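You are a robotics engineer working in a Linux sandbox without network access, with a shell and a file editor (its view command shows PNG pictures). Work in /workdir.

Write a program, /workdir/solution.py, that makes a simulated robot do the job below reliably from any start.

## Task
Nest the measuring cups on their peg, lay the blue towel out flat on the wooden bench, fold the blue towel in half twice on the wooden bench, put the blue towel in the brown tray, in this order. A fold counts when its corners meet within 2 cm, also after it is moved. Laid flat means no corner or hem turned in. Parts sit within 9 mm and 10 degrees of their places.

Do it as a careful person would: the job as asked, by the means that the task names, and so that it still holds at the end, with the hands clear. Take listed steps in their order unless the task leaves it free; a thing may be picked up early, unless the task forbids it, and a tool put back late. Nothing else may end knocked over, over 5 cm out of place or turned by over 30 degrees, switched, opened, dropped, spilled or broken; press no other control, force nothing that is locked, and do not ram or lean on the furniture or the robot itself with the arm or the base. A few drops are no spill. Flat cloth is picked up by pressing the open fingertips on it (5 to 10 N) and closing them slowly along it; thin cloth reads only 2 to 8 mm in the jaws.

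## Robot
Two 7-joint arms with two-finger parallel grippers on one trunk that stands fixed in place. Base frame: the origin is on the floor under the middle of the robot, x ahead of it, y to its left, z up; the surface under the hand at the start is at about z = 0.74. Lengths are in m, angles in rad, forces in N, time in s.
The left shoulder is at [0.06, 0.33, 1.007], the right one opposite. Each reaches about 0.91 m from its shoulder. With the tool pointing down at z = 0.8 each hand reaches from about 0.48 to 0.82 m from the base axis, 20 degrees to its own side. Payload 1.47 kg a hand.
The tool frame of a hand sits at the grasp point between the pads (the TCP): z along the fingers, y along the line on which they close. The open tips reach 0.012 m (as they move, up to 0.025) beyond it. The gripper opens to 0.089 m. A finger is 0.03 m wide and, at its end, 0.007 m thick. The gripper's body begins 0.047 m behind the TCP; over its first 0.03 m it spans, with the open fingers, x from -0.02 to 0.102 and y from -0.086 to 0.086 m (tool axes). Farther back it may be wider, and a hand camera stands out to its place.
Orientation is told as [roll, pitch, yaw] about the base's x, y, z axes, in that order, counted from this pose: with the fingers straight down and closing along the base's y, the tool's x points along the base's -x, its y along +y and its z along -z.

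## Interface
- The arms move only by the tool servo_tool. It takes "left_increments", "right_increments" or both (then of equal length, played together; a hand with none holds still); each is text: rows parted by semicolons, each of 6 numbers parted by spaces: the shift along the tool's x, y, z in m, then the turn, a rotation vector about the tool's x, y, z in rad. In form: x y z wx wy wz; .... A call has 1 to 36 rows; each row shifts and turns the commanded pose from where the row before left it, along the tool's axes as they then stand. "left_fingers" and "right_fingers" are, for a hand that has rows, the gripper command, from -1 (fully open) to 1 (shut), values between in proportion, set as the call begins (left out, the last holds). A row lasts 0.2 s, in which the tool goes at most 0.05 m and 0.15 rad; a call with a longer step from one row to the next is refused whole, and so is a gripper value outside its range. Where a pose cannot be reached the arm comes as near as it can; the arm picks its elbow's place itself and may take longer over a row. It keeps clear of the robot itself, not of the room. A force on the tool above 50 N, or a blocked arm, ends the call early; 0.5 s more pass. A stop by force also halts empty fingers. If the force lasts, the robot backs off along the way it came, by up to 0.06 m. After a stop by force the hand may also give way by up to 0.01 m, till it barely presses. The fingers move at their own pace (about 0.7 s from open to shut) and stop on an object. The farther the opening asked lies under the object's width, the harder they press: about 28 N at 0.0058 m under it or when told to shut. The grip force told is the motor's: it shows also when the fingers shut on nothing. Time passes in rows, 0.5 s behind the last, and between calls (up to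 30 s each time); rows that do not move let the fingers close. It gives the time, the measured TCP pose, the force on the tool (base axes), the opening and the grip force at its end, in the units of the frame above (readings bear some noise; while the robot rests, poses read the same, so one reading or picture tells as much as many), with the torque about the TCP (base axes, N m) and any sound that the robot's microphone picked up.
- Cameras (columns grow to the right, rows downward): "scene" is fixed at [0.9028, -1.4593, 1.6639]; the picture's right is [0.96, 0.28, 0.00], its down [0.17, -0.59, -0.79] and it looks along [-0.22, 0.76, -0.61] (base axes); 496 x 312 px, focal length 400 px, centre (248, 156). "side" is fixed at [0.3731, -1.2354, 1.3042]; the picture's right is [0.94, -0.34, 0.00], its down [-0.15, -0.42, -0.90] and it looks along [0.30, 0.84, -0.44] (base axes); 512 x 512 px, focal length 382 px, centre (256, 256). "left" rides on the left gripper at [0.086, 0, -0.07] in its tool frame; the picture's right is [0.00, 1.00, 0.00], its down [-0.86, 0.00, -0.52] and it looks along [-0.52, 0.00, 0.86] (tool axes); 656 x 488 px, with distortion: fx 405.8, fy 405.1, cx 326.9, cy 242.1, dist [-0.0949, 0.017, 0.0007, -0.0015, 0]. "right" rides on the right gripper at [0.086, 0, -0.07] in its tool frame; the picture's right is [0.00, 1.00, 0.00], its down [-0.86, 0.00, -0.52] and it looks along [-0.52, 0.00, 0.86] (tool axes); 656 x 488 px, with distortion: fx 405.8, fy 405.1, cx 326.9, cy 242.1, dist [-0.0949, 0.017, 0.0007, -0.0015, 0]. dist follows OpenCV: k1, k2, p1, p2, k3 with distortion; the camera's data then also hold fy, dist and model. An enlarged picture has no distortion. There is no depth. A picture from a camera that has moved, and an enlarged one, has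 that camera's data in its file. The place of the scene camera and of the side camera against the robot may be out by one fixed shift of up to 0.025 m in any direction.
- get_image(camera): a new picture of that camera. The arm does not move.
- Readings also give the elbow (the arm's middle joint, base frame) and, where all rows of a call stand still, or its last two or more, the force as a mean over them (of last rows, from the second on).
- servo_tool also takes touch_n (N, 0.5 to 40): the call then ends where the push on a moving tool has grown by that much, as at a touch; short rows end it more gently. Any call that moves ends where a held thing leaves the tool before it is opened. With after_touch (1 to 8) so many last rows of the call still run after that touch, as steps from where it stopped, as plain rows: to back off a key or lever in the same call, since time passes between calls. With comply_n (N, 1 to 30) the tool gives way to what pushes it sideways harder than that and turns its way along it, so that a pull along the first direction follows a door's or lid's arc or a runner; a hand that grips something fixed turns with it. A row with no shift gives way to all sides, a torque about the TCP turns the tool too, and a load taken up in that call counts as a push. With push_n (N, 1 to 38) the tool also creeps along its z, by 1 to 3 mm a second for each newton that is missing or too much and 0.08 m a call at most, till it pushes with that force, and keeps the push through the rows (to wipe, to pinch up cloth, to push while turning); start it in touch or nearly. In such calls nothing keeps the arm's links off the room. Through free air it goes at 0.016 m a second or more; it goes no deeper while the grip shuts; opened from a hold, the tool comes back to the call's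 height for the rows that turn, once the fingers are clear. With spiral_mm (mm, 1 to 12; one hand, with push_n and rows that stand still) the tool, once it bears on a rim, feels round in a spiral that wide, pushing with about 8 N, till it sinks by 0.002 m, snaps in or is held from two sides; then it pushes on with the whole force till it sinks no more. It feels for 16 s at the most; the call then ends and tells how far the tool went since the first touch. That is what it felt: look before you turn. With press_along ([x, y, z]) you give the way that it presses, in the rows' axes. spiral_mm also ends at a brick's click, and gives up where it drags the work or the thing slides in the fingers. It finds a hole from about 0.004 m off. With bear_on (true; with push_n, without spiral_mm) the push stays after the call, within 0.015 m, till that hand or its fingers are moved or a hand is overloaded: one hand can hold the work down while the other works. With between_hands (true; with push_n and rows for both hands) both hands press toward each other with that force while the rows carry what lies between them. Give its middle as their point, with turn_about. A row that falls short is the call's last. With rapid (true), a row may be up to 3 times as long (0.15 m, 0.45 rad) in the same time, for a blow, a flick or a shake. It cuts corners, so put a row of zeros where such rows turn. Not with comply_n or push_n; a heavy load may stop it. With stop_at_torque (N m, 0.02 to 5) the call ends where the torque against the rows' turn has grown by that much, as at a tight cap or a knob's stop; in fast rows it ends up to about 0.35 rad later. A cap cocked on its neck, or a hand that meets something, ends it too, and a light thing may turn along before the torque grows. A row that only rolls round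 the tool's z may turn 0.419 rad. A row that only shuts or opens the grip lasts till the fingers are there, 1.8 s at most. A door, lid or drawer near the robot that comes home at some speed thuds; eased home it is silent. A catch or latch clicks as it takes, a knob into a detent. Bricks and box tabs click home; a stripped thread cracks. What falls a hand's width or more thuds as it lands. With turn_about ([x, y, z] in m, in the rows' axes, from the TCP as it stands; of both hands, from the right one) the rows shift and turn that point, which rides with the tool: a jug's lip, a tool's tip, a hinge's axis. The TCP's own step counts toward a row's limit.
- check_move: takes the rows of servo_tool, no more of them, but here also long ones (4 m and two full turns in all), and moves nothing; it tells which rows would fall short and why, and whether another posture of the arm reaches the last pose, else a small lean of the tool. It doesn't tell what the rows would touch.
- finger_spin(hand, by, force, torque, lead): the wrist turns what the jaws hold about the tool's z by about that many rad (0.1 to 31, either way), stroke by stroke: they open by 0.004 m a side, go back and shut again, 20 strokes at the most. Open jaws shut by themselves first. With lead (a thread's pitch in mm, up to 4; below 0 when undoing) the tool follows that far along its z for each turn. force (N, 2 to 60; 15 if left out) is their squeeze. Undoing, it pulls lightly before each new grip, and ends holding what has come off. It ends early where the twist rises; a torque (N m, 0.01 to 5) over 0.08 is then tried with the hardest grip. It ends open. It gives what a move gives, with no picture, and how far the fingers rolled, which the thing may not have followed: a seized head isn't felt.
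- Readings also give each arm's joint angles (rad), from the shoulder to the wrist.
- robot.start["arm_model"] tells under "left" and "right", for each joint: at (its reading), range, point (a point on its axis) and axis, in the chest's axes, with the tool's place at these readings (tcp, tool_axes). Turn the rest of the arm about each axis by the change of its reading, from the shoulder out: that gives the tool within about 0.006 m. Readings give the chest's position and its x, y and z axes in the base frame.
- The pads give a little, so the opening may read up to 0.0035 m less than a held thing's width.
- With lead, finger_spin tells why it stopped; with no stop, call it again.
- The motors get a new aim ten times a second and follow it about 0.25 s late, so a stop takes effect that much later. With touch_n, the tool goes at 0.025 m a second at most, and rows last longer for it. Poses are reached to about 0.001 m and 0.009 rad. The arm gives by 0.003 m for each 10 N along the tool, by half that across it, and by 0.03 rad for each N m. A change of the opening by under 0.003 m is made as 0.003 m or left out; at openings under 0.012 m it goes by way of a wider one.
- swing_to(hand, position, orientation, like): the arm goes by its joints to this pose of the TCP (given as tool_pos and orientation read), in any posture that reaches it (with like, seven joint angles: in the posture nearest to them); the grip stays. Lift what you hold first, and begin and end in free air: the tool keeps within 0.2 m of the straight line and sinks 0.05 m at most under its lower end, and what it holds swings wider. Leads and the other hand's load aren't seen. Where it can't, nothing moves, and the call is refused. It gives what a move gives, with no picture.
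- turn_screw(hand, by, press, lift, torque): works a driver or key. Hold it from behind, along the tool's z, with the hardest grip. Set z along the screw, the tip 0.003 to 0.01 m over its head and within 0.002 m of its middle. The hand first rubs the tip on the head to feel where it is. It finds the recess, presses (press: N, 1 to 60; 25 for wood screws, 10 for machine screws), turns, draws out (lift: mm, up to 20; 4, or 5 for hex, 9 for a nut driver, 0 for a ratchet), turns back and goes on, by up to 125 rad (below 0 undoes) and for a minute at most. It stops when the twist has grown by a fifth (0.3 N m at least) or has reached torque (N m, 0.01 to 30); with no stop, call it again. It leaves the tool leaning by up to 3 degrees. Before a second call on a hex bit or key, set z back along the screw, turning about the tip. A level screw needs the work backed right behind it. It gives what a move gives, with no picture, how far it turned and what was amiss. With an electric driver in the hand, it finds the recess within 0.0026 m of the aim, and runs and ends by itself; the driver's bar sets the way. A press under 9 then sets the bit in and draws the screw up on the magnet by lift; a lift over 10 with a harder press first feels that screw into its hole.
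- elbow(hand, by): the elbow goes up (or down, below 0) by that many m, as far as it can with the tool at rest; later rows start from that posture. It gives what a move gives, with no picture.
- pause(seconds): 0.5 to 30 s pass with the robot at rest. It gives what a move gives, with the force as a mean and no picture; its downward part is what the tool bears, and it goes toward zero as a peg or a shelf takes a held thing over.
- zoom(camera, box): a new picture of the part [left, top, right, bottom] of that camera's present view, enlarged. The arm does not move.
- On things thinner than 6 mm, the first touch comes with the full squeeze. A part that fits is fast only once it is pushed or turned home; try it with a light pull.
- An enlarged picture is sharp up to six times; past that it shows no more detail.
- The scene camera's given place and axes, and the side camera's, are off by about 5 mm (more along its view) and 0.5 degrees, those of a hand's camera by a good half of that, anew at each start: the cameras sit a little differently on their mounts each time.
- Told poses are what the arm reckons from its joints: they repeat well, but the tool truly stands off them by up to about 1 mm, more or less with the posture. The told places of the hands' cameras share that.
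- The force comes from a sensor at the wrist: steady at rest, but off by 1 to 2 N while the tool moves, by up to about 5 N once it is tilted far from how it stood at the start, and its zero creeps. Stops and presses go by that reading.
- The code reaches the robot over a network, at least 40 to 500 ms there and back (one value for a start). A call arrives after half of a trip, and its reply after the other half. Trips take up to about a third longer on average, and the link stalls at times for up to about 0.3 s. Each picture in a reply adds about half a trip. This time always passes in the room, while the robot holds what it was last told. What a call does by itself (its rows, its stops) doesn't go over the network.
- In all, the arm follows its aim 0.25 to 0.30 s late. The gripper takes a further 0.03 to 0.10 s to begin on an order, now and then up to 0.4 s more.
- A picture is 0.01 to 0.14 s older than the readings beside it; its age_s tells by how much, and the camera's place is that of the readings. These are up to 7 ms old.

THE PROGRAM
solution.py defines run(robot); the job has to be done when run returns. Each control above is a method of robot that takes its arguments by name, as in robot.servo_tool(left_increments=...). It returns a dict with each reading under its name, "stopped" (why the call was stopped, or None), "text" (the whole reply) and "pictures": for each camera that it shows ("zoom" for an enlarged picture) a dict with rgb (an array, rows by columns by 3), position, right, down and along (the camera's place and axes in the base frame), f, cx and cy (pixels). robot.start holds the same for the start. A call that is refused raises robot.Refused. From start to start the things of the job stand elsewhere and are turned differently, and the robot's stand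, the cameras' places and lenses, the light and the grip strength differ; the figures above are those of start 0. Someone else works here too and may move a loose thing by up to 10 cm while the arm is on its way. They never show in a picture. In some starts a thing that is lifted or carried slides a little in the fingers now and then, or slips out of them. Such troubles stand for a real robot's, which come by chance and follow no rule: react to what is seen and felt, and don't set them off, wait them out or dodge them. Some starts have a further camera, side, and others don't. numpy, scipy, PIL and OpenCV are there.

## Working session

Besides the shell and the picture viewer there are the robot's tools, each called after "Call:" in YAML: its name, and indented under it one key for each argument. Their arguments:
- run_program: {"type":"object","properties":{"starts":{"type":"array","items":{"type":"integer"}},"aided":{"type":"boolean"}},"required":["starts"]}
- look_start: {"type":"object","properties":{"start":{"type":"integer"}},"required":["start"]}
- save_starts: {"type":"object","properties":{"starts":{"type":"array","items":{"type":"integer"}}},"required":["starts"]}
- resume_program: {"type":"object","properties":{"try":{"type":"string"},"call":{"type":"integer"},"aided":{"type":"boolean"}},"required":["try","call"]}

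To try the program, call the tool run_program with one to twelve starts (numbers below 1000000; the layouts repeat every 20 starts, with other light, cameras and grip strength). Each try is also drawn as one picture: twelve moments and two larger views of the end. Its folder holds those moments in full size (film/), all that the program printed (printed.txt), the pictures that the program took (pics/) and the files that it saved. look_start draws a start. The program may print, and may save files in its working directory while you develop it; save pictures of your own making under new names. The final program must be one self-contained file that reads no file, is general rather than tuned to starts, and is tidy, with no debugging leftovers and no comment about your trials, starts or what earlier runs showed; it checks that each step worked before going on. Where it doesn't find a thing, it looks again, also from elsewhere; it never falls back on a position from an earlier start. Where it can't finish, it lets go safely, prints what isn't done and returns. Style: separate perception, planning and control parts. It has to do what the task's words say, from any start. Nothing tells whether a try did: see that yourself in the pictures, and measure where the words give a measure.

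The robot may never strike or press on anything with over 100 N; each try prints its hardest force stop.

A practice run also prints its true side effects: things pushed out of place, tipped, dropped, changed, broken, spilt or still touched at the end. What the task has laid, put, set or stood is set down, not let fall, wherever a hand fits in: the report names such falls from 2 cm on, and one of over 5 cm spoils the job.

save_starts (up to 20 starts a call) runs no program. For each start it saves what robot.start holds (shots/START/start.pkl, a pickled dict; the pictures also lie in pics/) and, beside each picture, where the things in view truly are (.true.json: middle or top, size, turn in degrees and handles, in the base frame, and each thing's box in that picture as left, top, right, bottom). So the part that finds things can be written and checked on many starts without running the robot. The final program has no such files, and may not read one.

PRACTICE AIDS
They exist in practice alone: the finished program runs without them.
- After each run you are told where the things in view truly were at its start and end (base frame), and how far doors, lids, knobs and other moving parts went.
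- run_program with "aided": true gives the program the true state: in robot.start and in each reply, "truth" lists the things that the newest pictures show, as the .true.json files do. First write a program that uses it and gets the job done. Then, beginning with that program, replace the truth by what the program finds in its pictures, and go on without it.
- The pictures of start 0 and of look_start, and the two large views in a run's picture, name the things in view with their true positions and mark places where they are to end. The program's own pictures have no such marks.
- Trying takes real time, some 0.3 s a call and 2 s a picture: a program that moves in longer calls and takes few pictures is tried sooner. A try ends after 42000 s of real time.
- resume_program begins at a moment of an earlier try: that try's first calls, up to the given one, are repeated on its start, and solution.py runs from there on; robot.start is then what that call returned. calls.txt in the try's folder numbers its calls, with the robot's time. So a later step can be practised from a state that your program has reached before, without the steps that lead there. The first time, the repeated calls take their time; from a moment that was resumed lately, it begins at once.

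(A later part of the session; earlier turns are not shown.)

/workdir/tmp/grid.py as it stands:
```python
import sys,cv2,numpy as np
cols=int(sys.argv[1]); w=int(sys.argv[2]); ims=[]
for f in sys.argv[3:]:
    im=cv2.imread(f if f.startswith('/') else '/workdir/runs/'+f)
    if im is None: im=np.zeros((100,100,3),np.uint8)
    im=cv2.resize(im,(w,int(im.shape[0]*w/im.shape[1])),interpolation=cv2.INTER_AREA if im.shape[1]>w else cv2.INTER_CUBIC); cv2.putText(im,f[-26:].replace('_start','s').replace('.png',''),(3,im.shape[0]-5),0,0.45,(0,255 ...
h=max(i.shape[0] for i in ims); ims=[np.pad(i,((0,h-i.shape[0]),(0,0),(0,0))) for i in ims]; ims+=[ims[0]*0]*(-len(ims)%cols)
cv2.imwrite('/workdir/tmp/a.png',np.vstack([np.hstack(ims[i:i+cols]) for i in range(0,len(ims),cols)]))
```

```bash
cd /workdir; for s in 96 98 92; do echo == $s; grep -E '^(  M |  SHOT|  PEEK|ERR|  CURLS|  CORNERS)' runs/046_start$s/log.txt | cut -c1-230 | head -16; done; ls runs/046_start96 | tr '\n' ' '; python3 tmp/grid.py 4 460 046_start96/shot_01.png 046_start96/peek_03.png 046_start96/peek_04.png 046_start96/map_08.png 046_start98/shot_01.png 046_start98/peek_03.png 046_start98/peek_04.png 046_start98/map_08.png
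```

```text
== 96
  CORNERS [[5, 3, 0], [2, 1, 0], [-3, 3, 1], [1, 1, 0]] near [0, 3] flat True
  CORNERS [[3, 2, 0], [2, 1, 0], [0, 3, 1], [1, 1, 0]] near [0, 3] flat True
  CURLS [1, 6, 2, 3] call 181  | q1 #3 side 1 top 3 true [1, 1, 0] | q2 #0 side 6 top 6 true [3, 2, 0] | q0 #2 side 2 top 3 true [0, 3, 1] | q3 #1 side 3 top 3 true [2, 1, 0]
  PEEK 1 hang [ 0.187 -0.074  0.778] [[-16, -166, 37], [2, -161, 35], [11, 164, 36], [3, 162, 40]]
  PEEK 2 laid [ 0.266 -0.073  0.742] [[0, -168, 1], [0, -166, 0], [1, 168, 0], [-1, 166, 1]]
ERR fold1 pairs [ 0. -2.  1.] [-2. -2.  1.] max4 337 flat4 337 top 0.747 [[0, -168, 1], [0, -166, 0], [1, 168, 0], [-1, 166, 1]]
  M before y [-166, -164, 171, 169] x [-27, -27, -23, -25] z [1, 0, 0, 1] op 0.0847 0.0459
  SHOT 1 both [[0.279, -0.195, 0.743], [0.28, -0.195, 0.741], [0.292, 0.074, 0.741], [0.285, 0.062, 0.742]] 0.837
  PEEK 3 hang [0.158 0.036 0.795] [[-12, 8, 67], [-6, 2, 62], [3, 1, 32], [15, -10, 53]]
  PEEK 4 laid [0.382 0.054 0.743] [[8, 4, 4], [9, 1, 3], [-19, -3, 1], [2, -3, 0]]
ERR fold2 pairs [-1.  2.  1.] [21.  0. -2.] max4 26 flat4 26 top 0.764 [[7, 4, 4], [8, 2, 3], [-18, -3, 2], [3, -3, 0]]
  CORNERS [[1, 0, 0], [2, 3, 0], [3, 0, 1], [24, 44, 0]] near [1, 2] flat False
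  CORNERS [[4, 4, 3], [-1, 1, 0], [-3, 0, 0], [9, 13, 17]] near [0, 3] flat True
  CORNERS [[6, 4, 2], [0, 1, 0], [0, 2, 0], [6, 9, 14]] near [0, 3] flat True
  CURLS [8, 18, 1, 3] call 432  | q1 #0 side 8 top 8 true [6, 4, 2] | q2 #3 side 18 top 5 true [6, 9, 14] | q0 #1 side 1 top 2 true [0, 1, 0] | q3 #2 side 3 top 4 true [0, 2, 0]
  CORNERS [[-1, 1, 5], [3, 1, 0], [7, -5, 0], [9, 18, 24]] near [1, 2] flat True
== 98
  CORNERS [[0, 2, 0], [6, -5, 6], [1, 4, 0], [2, 8, 0]] near [0, 3] flat True
  CORNERS [[-1, 3, 0], [7, -4, 7], [1, 5, 0], [1, 7, 0]] near [0, 3] flat True
  CURLS [8, 2, 4, 6] call 184  | q1 #3 side 8 top 6 true [1, 7, 0] | q2 #0 side 2 top 6 true [-1, 3, 0] | q0 #2 side 4 top 3 true [1, 5, 0] | q3 #1 side 6 top 4 true [7, -4, 7]
  PEEK 1 hang [ 0.186 -0.07   0.778] [[-13, -168, 38], [1, -160, 37], [17, 164, 36], [-6, 163, 39]]
  PEEK 2 laid [ 0.267 -0.072  0.742] [[1, -169, 1], [2, -165, 0], [-1, 170, 0], [-1, 164, 2]]
ERR fold1 pairs [-1. -4.  1.] [ 0. -6.  2.] max4 339 flat4 339 top 0.749 [[1, -169, 1], [2, -165, 0], [-1, 170, 0], [-1, 164, 2]]
  M before y [-169, -165, 170, 164] x [-28, -27, -22, -22] z [1, 0, 0, 2] op 0.0848 0.046
  SHOT 1 both [[0.288, -0.205, 0.742], [0.288, -0.203, 0.741], [0.294, 0.077, 0.741], [0.287, 0.063, 0.741]] 0.836
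  PEEK 3 hang [0.143 0.032 0.79 ] [[-17, 13, 59], [-13, 6, 55], [4, -9, 33], [27, -11, 51]]
  PEEK 4 laid [0.375 0.059 0.742] [[-2, 2, 2], [2, 5, 1], [-9, -2, 1], [9, -5, 0]]
ERR fold2 pairs [-4. -3.  1.] [18. -1. -2.] max4 18 flat4 18 top 0.763 [[-3, 2, 3], [1, 5, 2], [-9, -3, 2], [9, -4, 0]]
  SHOT 2 scooped [[0.364, 0.062, 0.744], [0.369, 0.066, 0.743], [0.358, 0.058, 0.743], [0.376, 0.056, 0.741]] 0.78
  PEEK 5 dragged [ 0.513 -0.307  0.748] [[2, 0, 9], [4, 0, 7], [-7, 6, 8], [1, -7, 6]]
ERR tray pairs [-2. -1.  2.] [  8. -13.  -2.] max4 15 flat4 15 top 0.768 [[2, -1, 9], [4, 1, 7], [-7, 7, 8], [1, -7, 6]]
== 92
  CORNERS [[3, 5, 0], [1, 6, 0], [1, 0, 0], [-1, 1, 0]] near [0, 3] flat True
  CORNERS [[2, 7, 0], [3, 4, 0], [2, -2, 0], [-2, 2, 0]] near [0, 3] flat True
  CURLS [1, 8, 2, 6] call 196  | q1 #3 side 1 top 4 true [-2, 2, 0] | q2 #0 side 8 top 7 true [2, 7, 0] | q0 #2 side 2 top 3 true [2, -2, 0] | q3 #1 side 6 top 5 true [3, 4, 0]
  PEEK 1 hang [ 0.191 -0.055  0.779] [[-19, -170, 40], [2, -157, 35], [16, 168, 37], [1, 160, 39]]
  PEEK 2 laid [ 0.268 -0.051  0.742] [[1, -171, 1], [-1, -165, 0], [0, 171, 0], [1, 165, 2]]
ERR fold1 pairs [ 2. -6.  1.] [ 0. -7.  2.] max4 342 flat4 342 top 0.755 [[1, -171, 1], [-1, -165, 0], [0, 171, 0], [0, 164, 2]]
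  M before y [-166, -160, 176, 169] x [-26, -27, -25, -25] z [1, 0, 0, 2] op 0.0848 0.046
  SHOT 1 both [[0.291, -0.191, 0.743], [0.291, -0.192, 0.741], [0.288, 0.08, 0.741], [0.285, 0.069, 0.743]] 0.836
  PEEK 3 hang [0.138 0.057 0.796] [[-15, -8, 59], [4, 4, 53], [2, 2, 47], [8, 2, 60]]
  PEEK 4 laid [0.381 0.075 0.742] [[-1, 5, 2], [-8, -6, 1], [-2, 0, 0], [9, 1, 0]]
ERR fold2 pairs [ 6. 11.  1.] [12.  2.  0.] max4 19 flat4 19 top 0.76 [[-1, 5, 2], [-7, -6, 1], [-2, 0, 0], [10, 2, 0]]
  SHOT 2 scooped [[0.372, 0.081, 0.743], [0.366, 0.07, 0.742], [0.372, 0.077, 0.742], [0.383, 0.078, 0.741]] 0.777
  PEEK 5 dragged [ 0.515 -0.391  0.749] [[4, -2, 10], [-5, 2, 10], [-2, 3, 8], [2, -5, 6]]
ERR tray pairs [ 9. -4.  0.] [ 4. -8. -2.] max4 11 flat4 10 top 0.767 [[4, -2, 10], [-5, 2, 10], [-2, 3, 8], [2, -5, 6]]
calls.txt film film.png log.txt map_01.png map_02.png map_03.png map_04.png map_05.png map_06.png map_07.png map_08.png map_09.png map_10.png map_11.png map_12.png map_13.png map_14.png map_15.png map_16.png map_17.png map_18.png map_19.png map_20.png map_21.png map_22.png map_23.png map_24.png map_25.png map_26.png map_27.png map_28.png map_29.png map_30.png map_31.png map_32.png map_33.png map_34.png peek_01.png peek_02.png peek_03.png peek_04.png pics printed.txt shot_01.png solution.py 
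```

View /workdir/tmp/a.png

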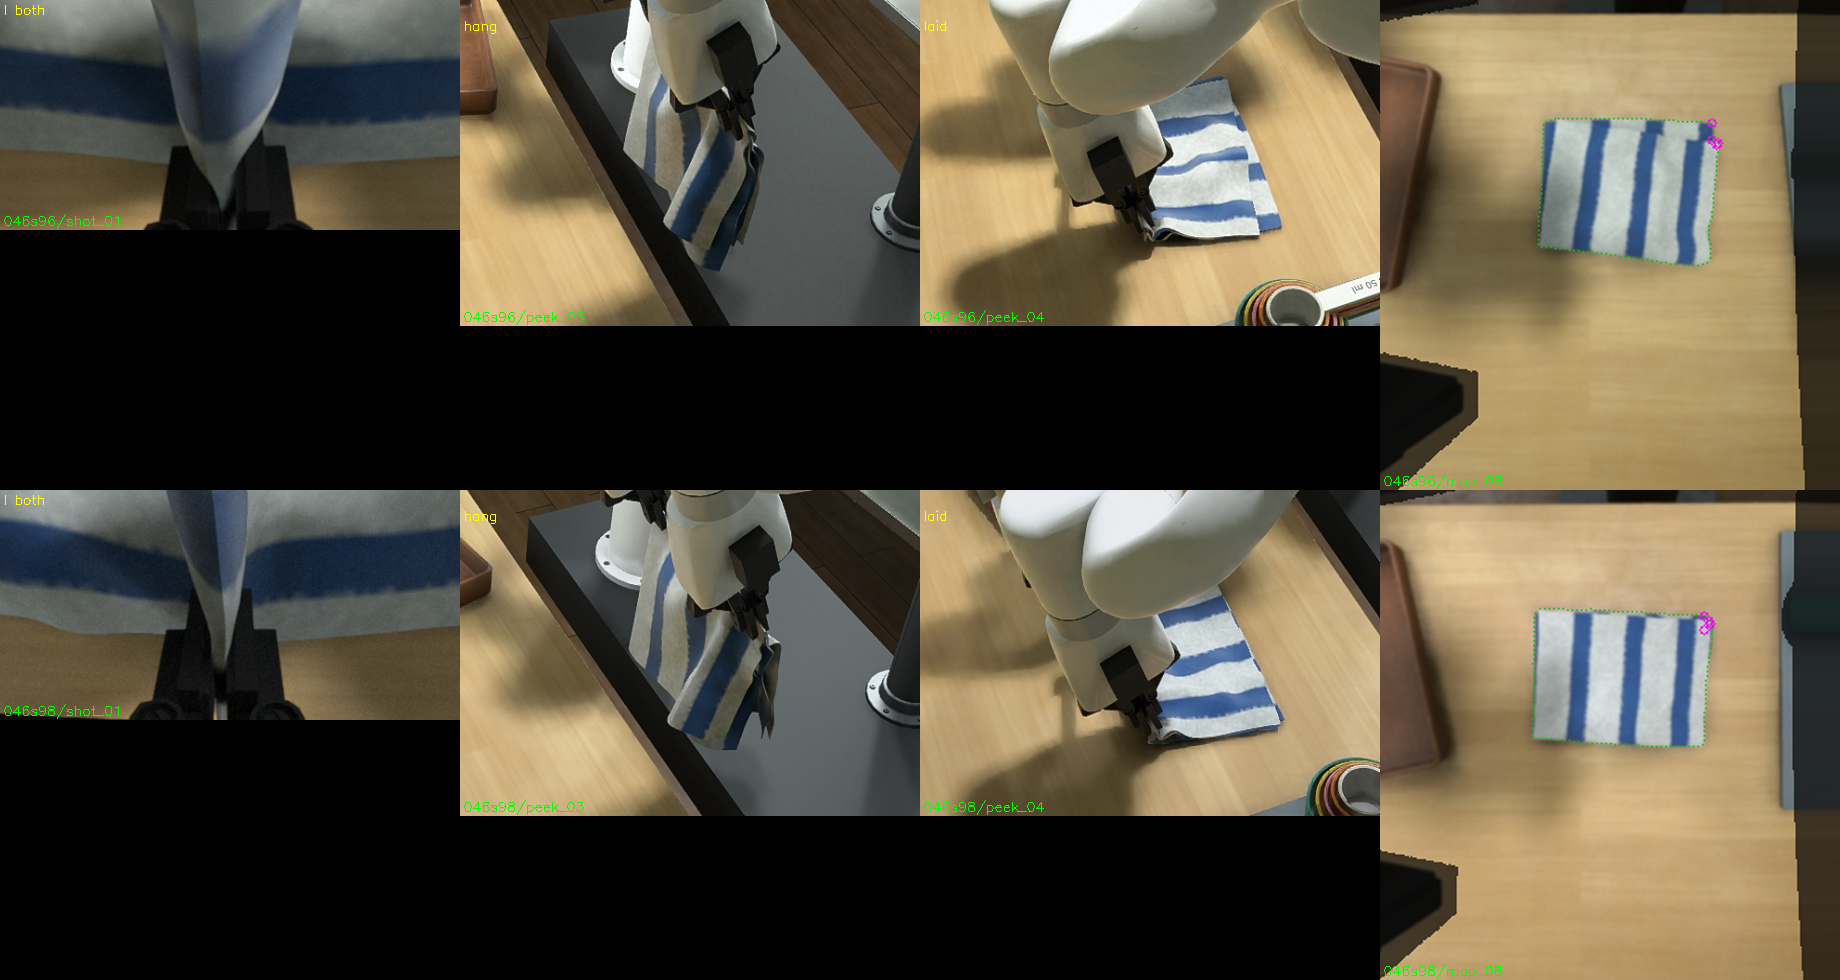

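```bash
cd /workdir && ls && wc -l src/*.py && cat src/00_head.py src/20_vision.py
```

```text
__pycache__
cupsum.sh
dev
fl.sh
maps.py
mk.sh
mkt.sh
pics
runs
shots
shots.py
show.py
solution.py
src
src_bak_015
src_bak_029
src_bak_030
src_bak_032
src_bak_034
src_bak_035
src_bak_038
src_bak_039
src_bak_040
src_bak_042
src_bak_044
src_bak_046
src_bak_cups
start0
sum.sh
tmp
tools_sheet.py
   131 src/00_head.py
   253 src/20_vision.py
   242 src/30_cups.py
   104 src/35_bench.py
   238 src/37_towel.py
   138 src/40_plan.py
   173 src/42_plan_cups.py
   351 src/44_plan_towel.py
   179 src/50_control.py
   244 src/60_cupjob.py
   462 src/70_toweljob.py
    71 src/90_run.py
  2586 total
"""Nest the measuring cups, lay the towel flat, fold it twice and put it in the tray."""
from functools import cached_property, lru_cache
from itertools import combinations, product

import cv2
import numpy as np
from scipy.spatial.transform import Rotation

HANDS = ("left", "right")
SIDE = {"left": 1.0, "right": -1.0}
OTHER = {"left": "right", "right": "left"}
UP = np.array([0.0, 0.0, 1.0])
BENCH_Z = 0.74

# ----------------------------------------------------------------------------
# Geometry
# ----------------------------------------------------------------------------
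FINGERS_DOWN = np.diag([-1.0, 1.0, -1.0])


def unit(v):
    v = np.asarray(v, float)
    return v / max(np.linalg.norm(v), 1e-12)


def wrap(angle):
    return (angle + np.pi) % (2 * np.pi) - np.pi


def heading(v):
    return float(np.arctan2(v[1], v[0]))


def direction(angle):
    return np.array([np.cos(angle), np.sin(angle)])


def normal(v):
    """The plane vector turned a quarter turn counterclockwise."""
    return np.array([-v[1], v[0]])


def at_height(xy, z):
    return np.array([xy[0], xy[1], z])


def turn(vector):
    return cv2.Rodrigues(np.asarray(vector, float))[0]


def turn_vector(matrix):
    return Rotation.from_matrix(matrix).as_rotvec()


def tool_axes(yaw, lean=(0.0, 0.0)):
    """Fingers down at this yaw, then swung toward the plane vector lean by its length (rad)."""
    return turn([lean[1], -lean[0], 0.0]) @ turn([0.0, 0.0, yaw]) @ FINGERS_DOWN


class Pose:
    """A place and axes (the columns of a rotation); a * b is b, given in the frame a."""

    def __init__(self, place=(0.0, 0.0, 0.0), axes=np.eye(3)):
        self.place, self.axes = np.array(place, float), np.array(axes, float)

    def __mul__(self, other):
        return Pose(self.apply(other.place), self.axes @ other.axes)

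    def apply(self, points):
        return np.asarray(points) @ self.axes.T + self.place

    def inverse(self):
        return Pose(-self.place @ self.axes, self.axes.T)

    def moved(self, shift, twist=(0.0, 0.0, 0.0)):
        """Shifted and turned along the axes of the frame it is given in."""
        return Pose(self.place + shift, turn(twist) @ self.axes)

    def offset_from(self, other):
        """The shift and twist by which the other pose is moved onto this one."""
        return np.r_[self.place - other.place, turn_vector(self.axes @ other.axes.T)]

    def toward(self, other, share):
        return self.moved(*(share * other.offset_from(self)).reshape(2, 3))

    def angle_to(self, other):
        return float(np.linalg.norm(turn_vector(self.axes.T @ other.axes)))

    def distance_to(self, other):
        return float(np.linalg.norm(self.place - other.place))


def circle(radius, z, x=0.0, count=64):
    angles = np.arange(count) * 2 * np.pi / count
    return np.c_[x + radius * np.cos(angles), radius * np.sin(angles), np.full(count, z)]


def box(xs, ys, zs):
    return np.array([[x, y, z] for x in xs for y in ys for z in zs], float)


# ----------------------------------------------------------------------------
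# The hand, in its tool frame
# ----------------------------------------------------------------------------
FULL_OPENING = 0.0888
ARM_RADIUS = 0.06
BALL = np.r_[circle(1.08, 0.0, count=8), circle(0.76, 0.76, count=8), circle(0.76, -0.76, count=8), [UP, -UP]]
HAND_BALLS = np.array([[0.086, 0, -0.07, 0.032]] + [[0, side * 0.03, z, radius] for side in (1, -1) for z, radius in
                                                    ((-0.015, 0.03), (-0.075, 0.042), (-0.125, 0.042))])
CAMERA = Pose([0.0863, 0.0, -0.0704], turn([0, -0.5434, 0]) @ turn([0, 0, np.pi / 2]))


def tip_reach(opening):
    """How far the fingertips stand beyond the TCP; they swing on links as they close."""
    return float(np.interp(opening, [0.0, 0.02, 0.05, 0.07, FULL_OPENING], [0.0275, 0.027, 0.024, 0.0195, 0.0125]))


def finger_parts(opening):
    """The two fingers with their links, each as the corner points of a convex body."""
    tip, pad = tip_reach(opening), opening / 2
    finger = np.r_[box((-0.016, 0.016), (pad, pad + 0.009), (tip + 0.001,)),
                   box((-0.017, 0.017), (pad, pad + 0.013), (tip - 0.04,))]
    link = box((-0.019, 0.019), (pad - 0.002, pad + 0.035), (tip - 0.038, tip - 0.075))
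    return [part * [1, side, 1] for part in (finger, link) for side in (1, -1)]


def hand_parts(opening):
    """The fingers, the gripper's body and the camera with its stalk."""
    return finger_parts(opening) + [box((-0.04, 0.04), (-0.066, 0.066), (-0.06, -0.15)),
                                    np.r_[box((0.066, 0.106), (-0.022, 0.022), (-0.052, -0.088)),
                                          box((0.03,), (-0.01, 0.01), (-0.115, -0.13))]]


# ----------------------------------------------------------------------------
# Perception: pictures and colours
# ----------------------------------------------------------------------------
# Each colour is a line in the plane of log(red / green) and log(blue / green), counted from the bench's wood.
SHADES = {
    "wood": [(-0.04, 0.12), (0.02, -0.14)],
    "grey": [(-0.30, 0.45), (-0.285, 0.41)],
    "white": [(-0.21, 0.36), (-0.12, 0.22)],
    "teal": [(-0.5, 0.39), (-2.0, 0.24)],
    "yellow": [(-0.04, -0.28), (0.16, -2.0)],
    "pink": [(0.0, 0.44), (1.2, 0.65)],
    "orange": [(0.2, 0.0), (0.3, -0.4), (0.9, -2.0)],
    "brown": [(0.0, 0.26), (0.1, 0.2), (0.16, 0.1)],
    "blue": [(-0.38, 0.62), (-0.8, 0.95)],
}
SHADE_STEP, SHADE_SPAN = 0.01, 2.0


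@lru_cache(maxsize=None)
def shade_distances(name):
    """For every hue of the table, how far it lies from this colour's line."""
    steps = np.arange(-SHADE_SPAN, SHADE_SPAN, SHADE_STEP)
    hues, line = np.dstack(np.meshgrid(steps, steps)), np.array(SHADES[name])
    distances = []
    for a, b in zip(line[:-1], line[1:]):
        share = np.clip((hues - a) @ (b - a) / ((b - a) @ (b - a)), 0, 1)
        distances.append(np.linalg.norm(hues - a - share[..., None] * (b - a), axis=-1))
    return np.min(distances, 0).astype(np.float32)


@lru_cache(maxsize=None)
def shade_table(names):
    """For every hue of the table, from 0 to 1, how much nearer it is to one of these colours than to the rest."""
    own = np.min([shade_distances(name) for name in names], 0)
    rest = np.min([shade_distances(name) for name in SHADES if name not in names], 0)
    return np.clip(0.5 + 1.0 * (rest - own) / (rest + own + 0.01), 0, 1)


def sample(image, pixels):
    """The image's values at a table of pixels."""
    return cv2.remap(image, pixels.astype(np.float32), None, cv2.INTER_LINEAR, borderMode=cv2.BORDER_REPLICATE)


class Camera:
    """A lens at a pose, whose axes are the picture's right, its down and the way it looks."""

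    def __init__(self, picture, pose):
        self.pose = pose
        self.focal = np.array([picture["f"], picture.get("fy", picture["f"])])
        self.centre = np.array([picture["cx"], picture["cy"]]) - 0.5
        self.dist = np.array(picture.get("dist", np.zeros(5)), float)
        self.size = np.array(picture["rgb"].shape[1::-1])

    def _distort(self, ideal):
        k1, k2, p1, p2, k3 = self.dist
        x, y = ideal[..., 0], ideal[..., 1]
        r2 = np.minimum(x * x + y * y, 2.0)
        gain = 1 + r2 * (k1 + r2 * (k2 + r2 * k3))
        return np.stack([x * gain + 2 * p1 * x * y + p2 * (r2 + 2 * x * x),
                         y * gain + 2 * p2 * x * y + p1 * (r2 + 2 * y * y)], -1)

    def flatten(self, points):
        """Points as an ideal camera of focal length 1 would see them."""
        local = (np.asarray(points) - self.pose.place) @ self.pose.axes
        return local[..., :2] / np.maximum(local[..., 2:], 5e-3)

    def project(self, points):
        return self._distort(self.flatten(points)) * self.focal + self.centre

    def rays(self, pixels):
        seen = (np.asarray(pixels, float) - self.centre) / self.focal
        ideal = seen.copy()
        for _ in range(6):
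            ideal += seen - self._distort(ideal)
        return np.concatenate([ideal, np.ones_like(ideal[..., :1])], -1) @ self.pose.axes.T

    def on_plane(self, pixels, z):
        rays = self.rays(pixels)
        return self.pose.place + rays * ((z - self.pose.place[2]) / np.minimum(rays[..., 2:], -1e-3))

    def paint(self, parts):
        """The mask of the pixels that these convex bodies cover."""
        mask = np.zeros(self.size[::-1], np.uint8)
        for part in parts:
            corners = np.clip(self.project(part), -5000, 5000).round().astype(np.int32)
            cv2.fillConvexPoly(mask, cv2.convexHull(corners), 1)
        return mask


def told_pose(picture):
    return Pose(picture["position"], np.array([picture["right"], picture["down"], picture["along"]]).T)


class View(Camera):
    """One picture: its hues counted from the wood's, and the part of it that the robot does not hide."""

    def __init__(self, picture, mount=Pose(), wood=None, hiding=()):
        self.told = told_pose(picture)
        super().__init__(picture, self.told * mount)
        self.rgb = cv2.GaussianBlur(picture["rgb"].astype(np.float32), (0, 0), 0.8)
        logs = np.log(self.rgb + 4)
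        self.hues = logs[..., ::2] - logs[..., 1:2]
        self.free = np.ones(self.size[::-1], np.uint8)
        self.hide(hiding)
        self.wood = self._commonest_warm_hue() if wood is None else wood
        self.hues -= self.wood
        self._likeness = {}

    def hide(self, parts):
        self.free &= 1 - cv2.dilate(self.paint(parts), np.ones((7, 7), np.uint8))

    def _commonest_warm_hue(self):
        lit = self.rgb[..., 1] > 0.5 * np.percentile(self.rgb[..., 1], 90)
        hues = self.hues[lit & (self.free > 0) & (self.hues[..., 0] - self.hues[..., 1] > 0.25)][::5]
        if not len(hues):
            return np.array([0.19, -0.43], np.float32)
        wood = np.median(hues, 0)
        for spread in (0.25, 0.15, 0.1):
            gaps = np.linalg.norm(hues - wood, axis=1)
            wood = np.median(hues[gaps <= max(spread, gaps.min())], 0)
        return wood

    def take_as_wood(self, points):
        """Counts the hues from those at these bare points of the bench."""
        self.hues -= np.median(sample(self.hues, self.project(points)[None])[0], 0)
        self._likeness = {}

    def likeness(self, *names):
        """From 0 to 1, how much each pixel looks like one of these colours."""
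        if names not in self._likeness:
            self._likeness[names] = sample(shade_table(names), (self.hues + SHADE_SPAN) / SHADE_STEP)
        return self._likeness[names]

    def shows(self, pixels):
        inside = np.all((pixels >= 2) & (pixels < self.size - 3), axis=-1)
        index = np.clip(pixels, 0, self.size - 1).astype(int)
        return inside & (self.free[index[..., 1], index[..., 0]] > 0)


# ----------------------------------------------------------------------------
# Perception: fitting a shape to the edges in pictures
# ----------------------------------------------------------------------------
def profiles(image, pixels, normals, reach, step):
    """The image's values along short lines through the pixels, and the offsets at which they are taken."""
    offsets = np.arange(-round(reach / step), round(reach / step) + 1) * step
    return sample(image, pixels[:, None] + offsets[:, None] * normals[:, None]), offsets


def peaks(strength, offsets):
    """Where each row of strength is greatest, between the samples, and how great it is there."""
    rows = np.arange(len(strength))
    best = np.clip(strength.argmax(1), 1, len(offsets) - 2)
    before, at, after = (strength[rows, best + k] for k in (-1, 0, 1))
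    part = np.clip(0.5 * (before - after) / np.minimum(before - 2 * at + after, -1e-9), -1, 1)
    return offsets[best] + part * (offsets[1] - offsets[0]), at


def normals_of(camera, points, tangents):
    along = camera.project(points + 1e-4 * tangents) - camera.project(points)
    return np.c_[along[:, 1], -along[:, 0]] / np.maximum(np.linalg.norm(along, axis=1, keepdims=True), 1e-12)


class Sighting:
    """Points of a thing, in its own frame, and the edges at which a camera sees them."""

    def __init__(self, camera, points, pixels, normals, weights):
        self.camera, self.points, self.pixels, self.normals, self.weights = camera, points, pixels, normals, weights

    def misses(self, pose):
        return ((self.camera.project(pose.apply(self.points)) - self.pixels) * self.normals).sum(1)


def least_misses(misses, weights, tolerance, values, slack):
    """The values, kept within slack of zero, that make the misses least; misses far past the tolerance count little."""
    for _ in range(3):
        miss = misses(values)
        slopes = np.array([misses(values + step) - miss for step in 1e-6 * np.eye(len(values))]).T / 1e-6
        pull = weights / (tolerance ** 2 + miss ** 2)
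        values = values - np.linalg.solve((slopes.T * pull) @ slopes + np.diag(slack ** -2.0),
                                          slopes.T @ (pull * miss) + values / slack ** 2)
    return values


def adjust(pose, sightings, tolerance, anchor, slack):
    """Moves a pose so that its points fall on the edges seen, while it keeps within slack of the anchor."""
    def misses(values):
        moved = anchor.moved(values[:3], values[3:])
        return np.concatenate([sighting.misses(moved) for sighting in sightings])

    values = least_misses(misses, np.concatenate([sighting.weights for sighting in sightings]), tolerance,
                          pose.offset_from(anchor), slack)
    return anchor.moved(values[:3], values[3:])


def finger_edges():
    """Points and tangents of the straight outlines of the open fingers; the finger lies to the tangent's left."""
    pad = FULL_OPENING / 2
    lines = [((0.0128, pad + 0.0035, 0.0132), (0.0128, pad + 0.008, 0.0132), 4),
             ((-0.011, pad, 0.0113), (0.011, pad, 0.0113), 12),
             ((-0.0149, pad, -0.019), (-0.0149, pad, 0.007), 14),
             ((0.0128, pad + 0.0089, 0.011), (0.0128, pad + 0.0089, -0.003), 8),
             ((0.0128, pad + 0.01, -0.009), (0.0128, pad + 0.01, -0.025), 8)]
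    points = np.concatenate([np.linspace(start, end, count) for start, end, count in lines])
    tangents = np.concatenate([np.tile(unit(np.subtract(end, start)), (count, 1)) for start, end, count in lines])
    return np.r_[points, points * [1, -1, 1]], np.r_[tangents, tangents * [-1, 1, -1]]


class Mount:
    """How a hand's camera sits off its told pose, found from things of known shape in its pictures."""

    SLACK = np.array([0.003, 0.003, 0.005, 0.003, 0.003, 0.003])

    def __init__(self, pictures, tools):
        """The pictures show the wide open fingers; tools are the hand's poses as they were taken."""
        grey = np.mean([picture["rgb"].mean(2) for picture in pictures], 0).astype(np.float32)
        grey, self.camera = cv2.GaussianBlur(grey, (0, 0), 0.8), Camera(pictures[0], Pose())
        points, tangents = finger_edges()
        points = np.mean([(told_pose(picture).inverse() * tool).apply(points) for picture, tool in zip(pictures, tools)], 0)
        self.error = Pose()
        for reach in (30, 22, 12, 6, 3, 2):
            pixels = self.camera.project(self.error.apply(points))
            normals = normals_of(self.camera, self.error.apply(points), tangents @ CAMERA.axes)
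            values, offsets = profiles(grey, pixels, normals, reach, 0.5)
            offset, rise = peaks(np.gradient(values, axis=1), offsets)
            weights = 0.25 * np.clip(rise / 8, 0, 1) ** 2 * (pixels[:, 1] < self.camera.size[1] - 4)
            self.fingers = Sighting(self.camera, points, pixels + offset[:, None] * normals, normals, weights)
            self.error = adjust(self.error, [self.fingers], max(0.8, reach / 6), Pose(), self.SLACK)

    @property
    def pose(self):
        return self.error.inverse()

    def refine(self, things, tolerance):
        """Fits the mount along with the poses of things, each given as (pose, anchor, slack, sightings)."""
        def poses(values):
            return [anchor.moved(part[:3], part[3:]) for anchor, part in zip(anchors, values.reshape(-1, 6))]

        def misses(values):
            error, *moved = poses(values)
            return np.concatenate([self.fingers.misses(error)] + [
                sighting.misses(sighting.camera.pose * error * sighting.camera.told.inverse() * pose)
                for pose, thing in zip(moved, things) for sighting in thing[3]])

        unknowns = [(self.error, Pose(), self.SLACK)] + [thing[:3] for thing in things]
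        anchors = [anchor for _, anchor, _ in unknowns]
        weights = [self.fingers.weights] + [0.25 * sighting.weights for thing in things for sighting in thing[3]]
        self.error, *moved = poses(least_misses(
            misses, np.concatenate(weights), tolerance,
            np.concatenate([pose.offset_from(anchor) for pose, anchor, _ in unknowns]),
            np.concatenate([slack for _, _, slack in unknowns])))
        return moved
```

```bash
cd /workdir && cat src/30_cups.py
```

```text
# ----------------------------------------------------------------------------
# Perception: cups. A cup's own frame lies in the middle of its mouth, x along the handle, z up.
# ----------------------------------------------------------------------------
CUP_RADIUS = {"teal": 0.0519, "yellow": 0.0449, "pink": 0.0381, "orange": 0.0314, "white": 0.0257}
PEG_CUP, *INNER_CUPS = CUP_RADIUS
CUP_HEIGHT = 0.040
HANDLE_END, HANDLE_HALF, HANDLE_TOP, HANDLE_UNDER = 0.1035, 0.0099, -0.0004, -0.004
HOLE_X, HOLE_RADIUS = 0.092, 0.006
PEG_RADIUS, PEG_HEIGHT = 0.004, 0.024
BOARD_THICK = 0.012
SEEN = 0.55  # the share of its outline from which a cup counts as seen
# How far a fit may stray from its first guess: along x, y, z (m) and about them (rad).
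FREE = np.array([0.03, 0.03, 0.03, 0.3, 0.3, 0.3])
UPRIGHT = np.array([0.03, 0.03, 0.03, 0.002, 0.002, 0.3])
NEAR = np.array([0.01, 0.01, 0.004, 0.03, 0.05, 0.1])
IN_GRIP = np.array([0.0025, 0.0015, 0.0015, 0.015, 0.03, 0.015])


@lru_cache(maxsize=None)
def cup_parts(name, nested=False):
    """The convex parts of a cup, each as its corner points: body, handle and, on the biggest, the peg.

    Of a nested cup only what shows is given: the body and peg of the biggest, the rim and handle of the others.
    """
    wall = [(0.0005, 0.0), (0.0, -0.0005), (0.001, -0.036), (0.0022, -0.0388), (0.005, -CUP_HEIGHT)]
    if nested and name != PEG_CUP:
        wall = wall[:2] + [(0.0002, -0.008)]
    body = np.concatenate([circle(CUP_RADIUS[name] - inset, z) for inset, z in wall])
    handle = box((CUP_RADIUS[name] - 0.002, HANDLE_END), (-HANDLE_HALF, HANDLE_HALF), (HANDLE_TOP, HANDLE_UNDER))
    if name != PEG_CUP:
        return [body, handle]
    peg = [(PEG_RADIUS, 0.008 * nested), (PEG_RADIUS, PEG_HEIGHT - 0.0043), (0.0012, PEG_HEIGHT)]
    return [body] + [handle] * (not nested) + [np.concatenate([circle(radius, z, HOLE_X, 12) for radius, z in peg])]


def hull_of(camera, pose, part):
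    """The corners of a convex part that make its outline in a camera, in order, and where the camera sees them."""
    flat = camera.flatten(pose.apply(part)) * camera.focal[0]
    order = cv2.convexHull(flat.astype(np.float32), returnPoints=False)[:, 0]
    return part[np.r_[order, order[0]]], flat[np.r_[order, order[0]]]


def depth_within(flat, ring):
    """How many pixels deep each point lies in a convex ring."""
    sides = np.diff(ring, axis=0)
    outward = np.c_[sides[:, 1], -sides[:, 0]] / np.maximum(np.linalg.norm(sides, axis=1, keepdims=True), 1e-9)
    return ((ring[:-1] * outward).sum(1) - flat @ outward.T).min(1)


def outline(camera, pose, parts, holes=(), spacing=4.0):
    """Points and tangents, in the thing's frame, along its outline as a camera sees it.

    The holes are the two mouths of one bore; what shows through both is not part of the thing.
    """
    hulls = [hull_of(camera, pose, part) for part in list(parts) + list(holes)]
    all_points, all_tangents = [], []
    for index, (corners, ring) in enumerate(hulls):
        way = np.r_[0, np.cumsum(np.linalg.norm(np.diff(ring, axis=0), axis=1))]
        stops = np.linspace(0, way[-1], int(np.clip(way[-1] / spacing, 12, 160)), endpoint=False)
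        side = np.searchsorted(way, stops, side="right") - 1
        tangents = corners[side + 1] - corners[side]
        points = corners[side] + tangents * ((stops - way[side]) / (way[side + 1] - way[side]))[:, None]
        flat = camera.flatten(pose.apply(points)) * camera.focal[0]
        is_hole = index >= len(parts)
        keep = np.ones(len(points), bool)
        for other, (_, other_ring) in enumerate(hulls):
            if other >= len(parts) and is_hole and other != index:
                keep &= depth_within(flat, other_ring) > 0
            elif other < len(parts) and other != index and not (is_hole and other == 1):
                keep &= depth_within(flat, other_ring) < -2
        tangents /= np.linalg.norm(tangents, axis=1, keepdims=True)
        all_points.append(points[keep])
        all_tangents.append(-tangents[keep] if is_hole else tangents[keep])
    return np.concatenate(all_points), np.concatenate(all_tangents)


def colour_edges(view, name, pixels, normals, reach):
    """Along each normal: the offset at which a colour ends, and from 0 to 1 how clearly it does."""
    values, offsets = profiles(view.likeness(name), pixels, normals, reach + 3, 1.0)
    sums = np.cumsum(values, axis=1)
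    fall = (2 * sums[:, 3:-3] - sums[:, :-6] - sums[:, 6:]) / 3
    offsets = offsets[3:-3] + 0.5
    offset, clarity = peaks(fall * (1 - 0.3 * (offsets / reach) ** 2), offsets)
    return offset, np.clip(clarity, 0, 1)


def sharp_edges(view, pixels, normals, reach):
    """Along each normal: the offset at which the picture changes fastest, and from 0 to 1 how clear that is."""
    values, offsets = profiles(view.rgb, pixels, normals, reach + 0.5, 0.5)
    change = np.linalg.norm(np.gradient(values, axis=1), axis=2)
    offset, steepest = peaks(change, offsets)
    return offset, np.clip(steepest / 4, 0, 1) * (np.abs(offset) < reach)


class Cup:
    """A cup found in pictures: its pose, and the share of its outline that the pictures bear out."""

    def __init__(self, name, pose, share=0.0):
        self.name, self.pose, self.share = name, pose, share

    @property
    def tilt(self):
        return float(np.arccos(np.clip(self.pose.axes[2, 2], -1, 1)))

    def parts(self):
        return [self.pose.apply(part) for part in cup_parts(self.name)]


def sight_cup(view, name, pose, reach, sharp, nested=False):
    with_hole = sharp and name != PEG_CUP and not nested
    holes = [circle(HOLE_RADIUS, z, HOLE_X, 24) for z in (HANDLE_TOP, HANDLE_UNDER)] * with_hole
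    points, tangents = outline(view, pose, cup_parts(name, nested), holes)
    pixels = view.project(pose.apply(points))
    framed = np.clip(pixels, 2, view.size - 4)
    shown = view.shows(framed) & (np.abs(pixels - framed).max(1) <= max(reach - 5, 0))
    points, tangents, pixels = points[shown], tangents[shown], pixels[shown]
    if not len(points):
        return Sighting(view, points, pixels, pixels, np.zeros(0))
    normals = normals_of(view, pose.apply(points), tangents @ pose.axes.T)
    offset, weights = colour_edges(view, name, pixels, normals, max(reach, 3))
    if sharp:
        offset, clarity = sharp_edges(view, pixels, normals, reach)
        weights = clarity * np.clip(0.2 * (not nested) + 2 * weights, 0, 1)
    return Sighting(view, points, pixels + offset[:, None] * normals, normals, weights)


def borne_out(name, pose, views, nested=False):
    """The share of a cup's outline at this pose that the views show where it should be."""
    sightings = [sight_cup(view, name, pose, 5, False, nested) for view in views]
    agree = np.concatenate([(sighting.weights > 0.3) & (np.abs(sighting.misses(pose)) < 2.5) for sighting in sightings])
    return agree.sum() / max(len(agree), 40)


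def fit_cup(name, pose, views, reaches=(12, 8, 5, 3), slack=FREE, sharp=True, nested=False):
    """Fits a cup's pose to its outline in the views, first by its colour and then by the sharp edges."""
    anchor = pose
    for reach, by_sharp in [(reach, False) for reach in reaches] + [(2, True), (1.5, True)] * sharp:
        sightings = [sight_cup(view, name, pose, reach, by_sharp, nested) for view in views]
        pose = adjust(pose, sightings, 0.4 if by_sharp else reach / 3, anchor, slack)
    return Cup(name, pose, borne_out(name, pose, views, nested))


def fit_held_cup(name, pose, view):
    """Fits a cup that was gripped at this pose and may have slid or swung between the fingertips since."""
    def slid(values):
        return grip * Pose(values[:3], turn(values[3:])) * grip.inverse() * pose

    grip, values = view.tool * Pose([0, 0, 0.018]), np.zeros(6)
    for reach, sharp in [(reach, False) for reach in (40, 25, 15, 8, 4)] + [(2, True), (1.5, True)]:
        sighting = sight_cup(view, name, slid(values), reach, sharp)
        values = least_misses(lambda tried: sighting.misses(slid(tried)), sighting.weights, 0.4 if sharp else reach / 3,
                              values, IN_GRIP)
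    return Cup(name, slid(values), borne_out(name, slid(values), [view]))


def levelled(pose):
    return Pose(pose.place, turn([0, 0, heading(pose.axes[:, 0])]))


def fit_peg_cup(pose, view, inner):
    """Fits the biggest cup, which stands level with the inner cups in it, near where it was seen before."""
    view.hide([cup.pose.apply(cup_parts(cup.name, True)[0]) for cup in inner])
    return fit_cup(PEG_CUP, levelled(pose), [view], slack=UPRIGHT, nested=bool(inner))


def peg_shows(view, peg_cup):
    """Whether the peg's tip is in plain sight, with no handle lying on it."""
    tip = peg_cup.pose.apply(circle(0.0015, PEG_HEIGHT - 0.003, HOLE_X, 8))
    return sample(view.likeness(PEG_CUP), view.project(tip)[None]).mean() > 0.5


def refine_mount(mount, views, cups):
    """Corrects a camera's mount until the cups agree in all its views."""
    poses = [cup.pose for cup in cups]
    holds = [(levelled(cup.pose), UPRIGHT) if cup.tilt < 0.16 else (cup.pose, FREE) for cup in cups]
    for reach, sharp in ((8, False), (4, False), (2, True), (1.5, True), (1.5, True)):
        poses = mount.refine([(pose, *hold, [sight_cup(view, cup.name, pose, reach, sharp) for view in views])
                              for cup, pose, hold in zip(cups, poses, holds)], 0.5 if sharp else reach / 3)
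        for view in views:
            view.pose = view.told * mount.pose


def cup_spots(view, name):
    """Where on the bench a patch of a cup's colour is about as wide as its body."""
    mask = cv2.morphologyEx(((view.likeness(name) > 0.5) & (view.free > 0)).astype(np.uint8), cv2.MORPH_CLOSE,
                            np.ones((5, 5), np.uint8))
    depth = cv2.distanceTransform(cv2.copyMakeBorder(mask, 1, 1, 1, 1, cv2.BORDER_CONSTANT), cv2.DIST_L2, 5)[1:-1, 1:-1]
    count, labels, stats, _ = cv2.connectedComponentsWithStats((depth > 4).astype(np.uint8))
    spots = []
    for label in 1 + np.argsort(-stats[1:, cv2.CC_STAT_AREA])[:12]:
        patch = depth * (labels == label)
        spot = view.on_plane(np.argwhere(patch > 0.85 * patch.max()).mean(0)[::-1], BENCH_Z + 0.03)
        width = patch.max() * ((spot - view.pose.place) @ view.pose.axes[:, 2]) / view.focal[0]
        if 0.45 < width / CUP_RADIUS[name] < 1.4 and 0.15 < spot[0] < 1.0 and abs(spot[1]) < 0.8:
            spots.append(spot)
    return spots


def cup_guesses(name, spot, views):
    """The likeliest poses of a cup about a spot, for each way in which it can rest, the best first."""
    lying = np.arcsin((CUP_RADIUS[name] - HANDLE_HALF) / HANDLE_END)
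    rests = [np.eye(3), turn([0, 0.3, 0]), turn([np.pi, 0, 0]),
             turn([0, lying, 0]) @ turn([np.pi / 2, 0, 0]), turn([0, lying, 0]) @ turn([-np.pi / 2, 0, 0])]
    handle = np.linspace((CUP_RADIUS[name] + 0.012, 0, 0), (HANDLE_END - 0.003, 0, 0), 12)
    guesses = []
    for index, rest in enumerate(rests):
        poses = [Pose(spot, turn([0, 0, yaw]) @ rest) * Pose([0, 0, CUP_HEIGHT / 2]) for yaw in np.arange(0, 6.28, 0.07)]
        lines = np.array([pose.apply(handle) for pose in poses])
        beside = np.array([np.cross(pose.axes[:, 0], UP) for pose in poses])[:, None] * 0.022
        scores = np.zeros(len(poses))
        for view in views:
            for shift, weight in ((0, 1.0), (beside, -0.5), (-beside, -0.5)):
                pixels = view.project(lines + shift)
                scores += weight * (sample(view.likeness(name), pixels) * view.shows(pixels)).mean(1)
        scores = np.convolve(np.r_[scores[-1], scores, scores[0]], [0.3, 0.4, 0.3], "valid")
        guesses.append((scores.max() * (1.0 if index < 2 else 0.8), poses[int(scores.argmax())]))
    return sorted(guesses, key=lambda guess: -guess[0])


def find_cup(name, views):
    """The cup of this colour as the views show it, or None."""
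    spots = []
    for spot in (spot for view in views for spot in cup_spots(view, name)):
        near = [group for group in spots if np.linalg.norm(group[0] - spot) < 0.03]
        near[0].append(spot) if near else spots.append([spot])
    guesses = [guess for group in spots for guess in cup_guesses(name, np.mean(group, 0), views)]
    best, best_worth = None, 0.55
    for _, pose in sorted(guesses, key=lambda guess: -guess[0])[:8]:
        cup = fit_cup(name, pose, views, sharp=False)
        lowest = min(part[:, 2].min() for part in cup.parts())
        worth = cup.share - 0.1 * (cup.tilt > 2.0)
        if -0.016 < lowest - BENCH_Z < 0.05 and worth > best_worth:
            best, best_worth = cup, worth
        if best_worth > 0.9:
            break
    if best and best.tilt > 0.16:
        upright = Pose(at_height(best.pose.place, BENCH_Z + CUP_HEIGHT + 0.006), best.pose.axes)
        level = fit_cup(name, levelled(upright), views, slack=UPRIGHT, sharp=False)
        best = level if level.share > best_worth else best
    return best
```

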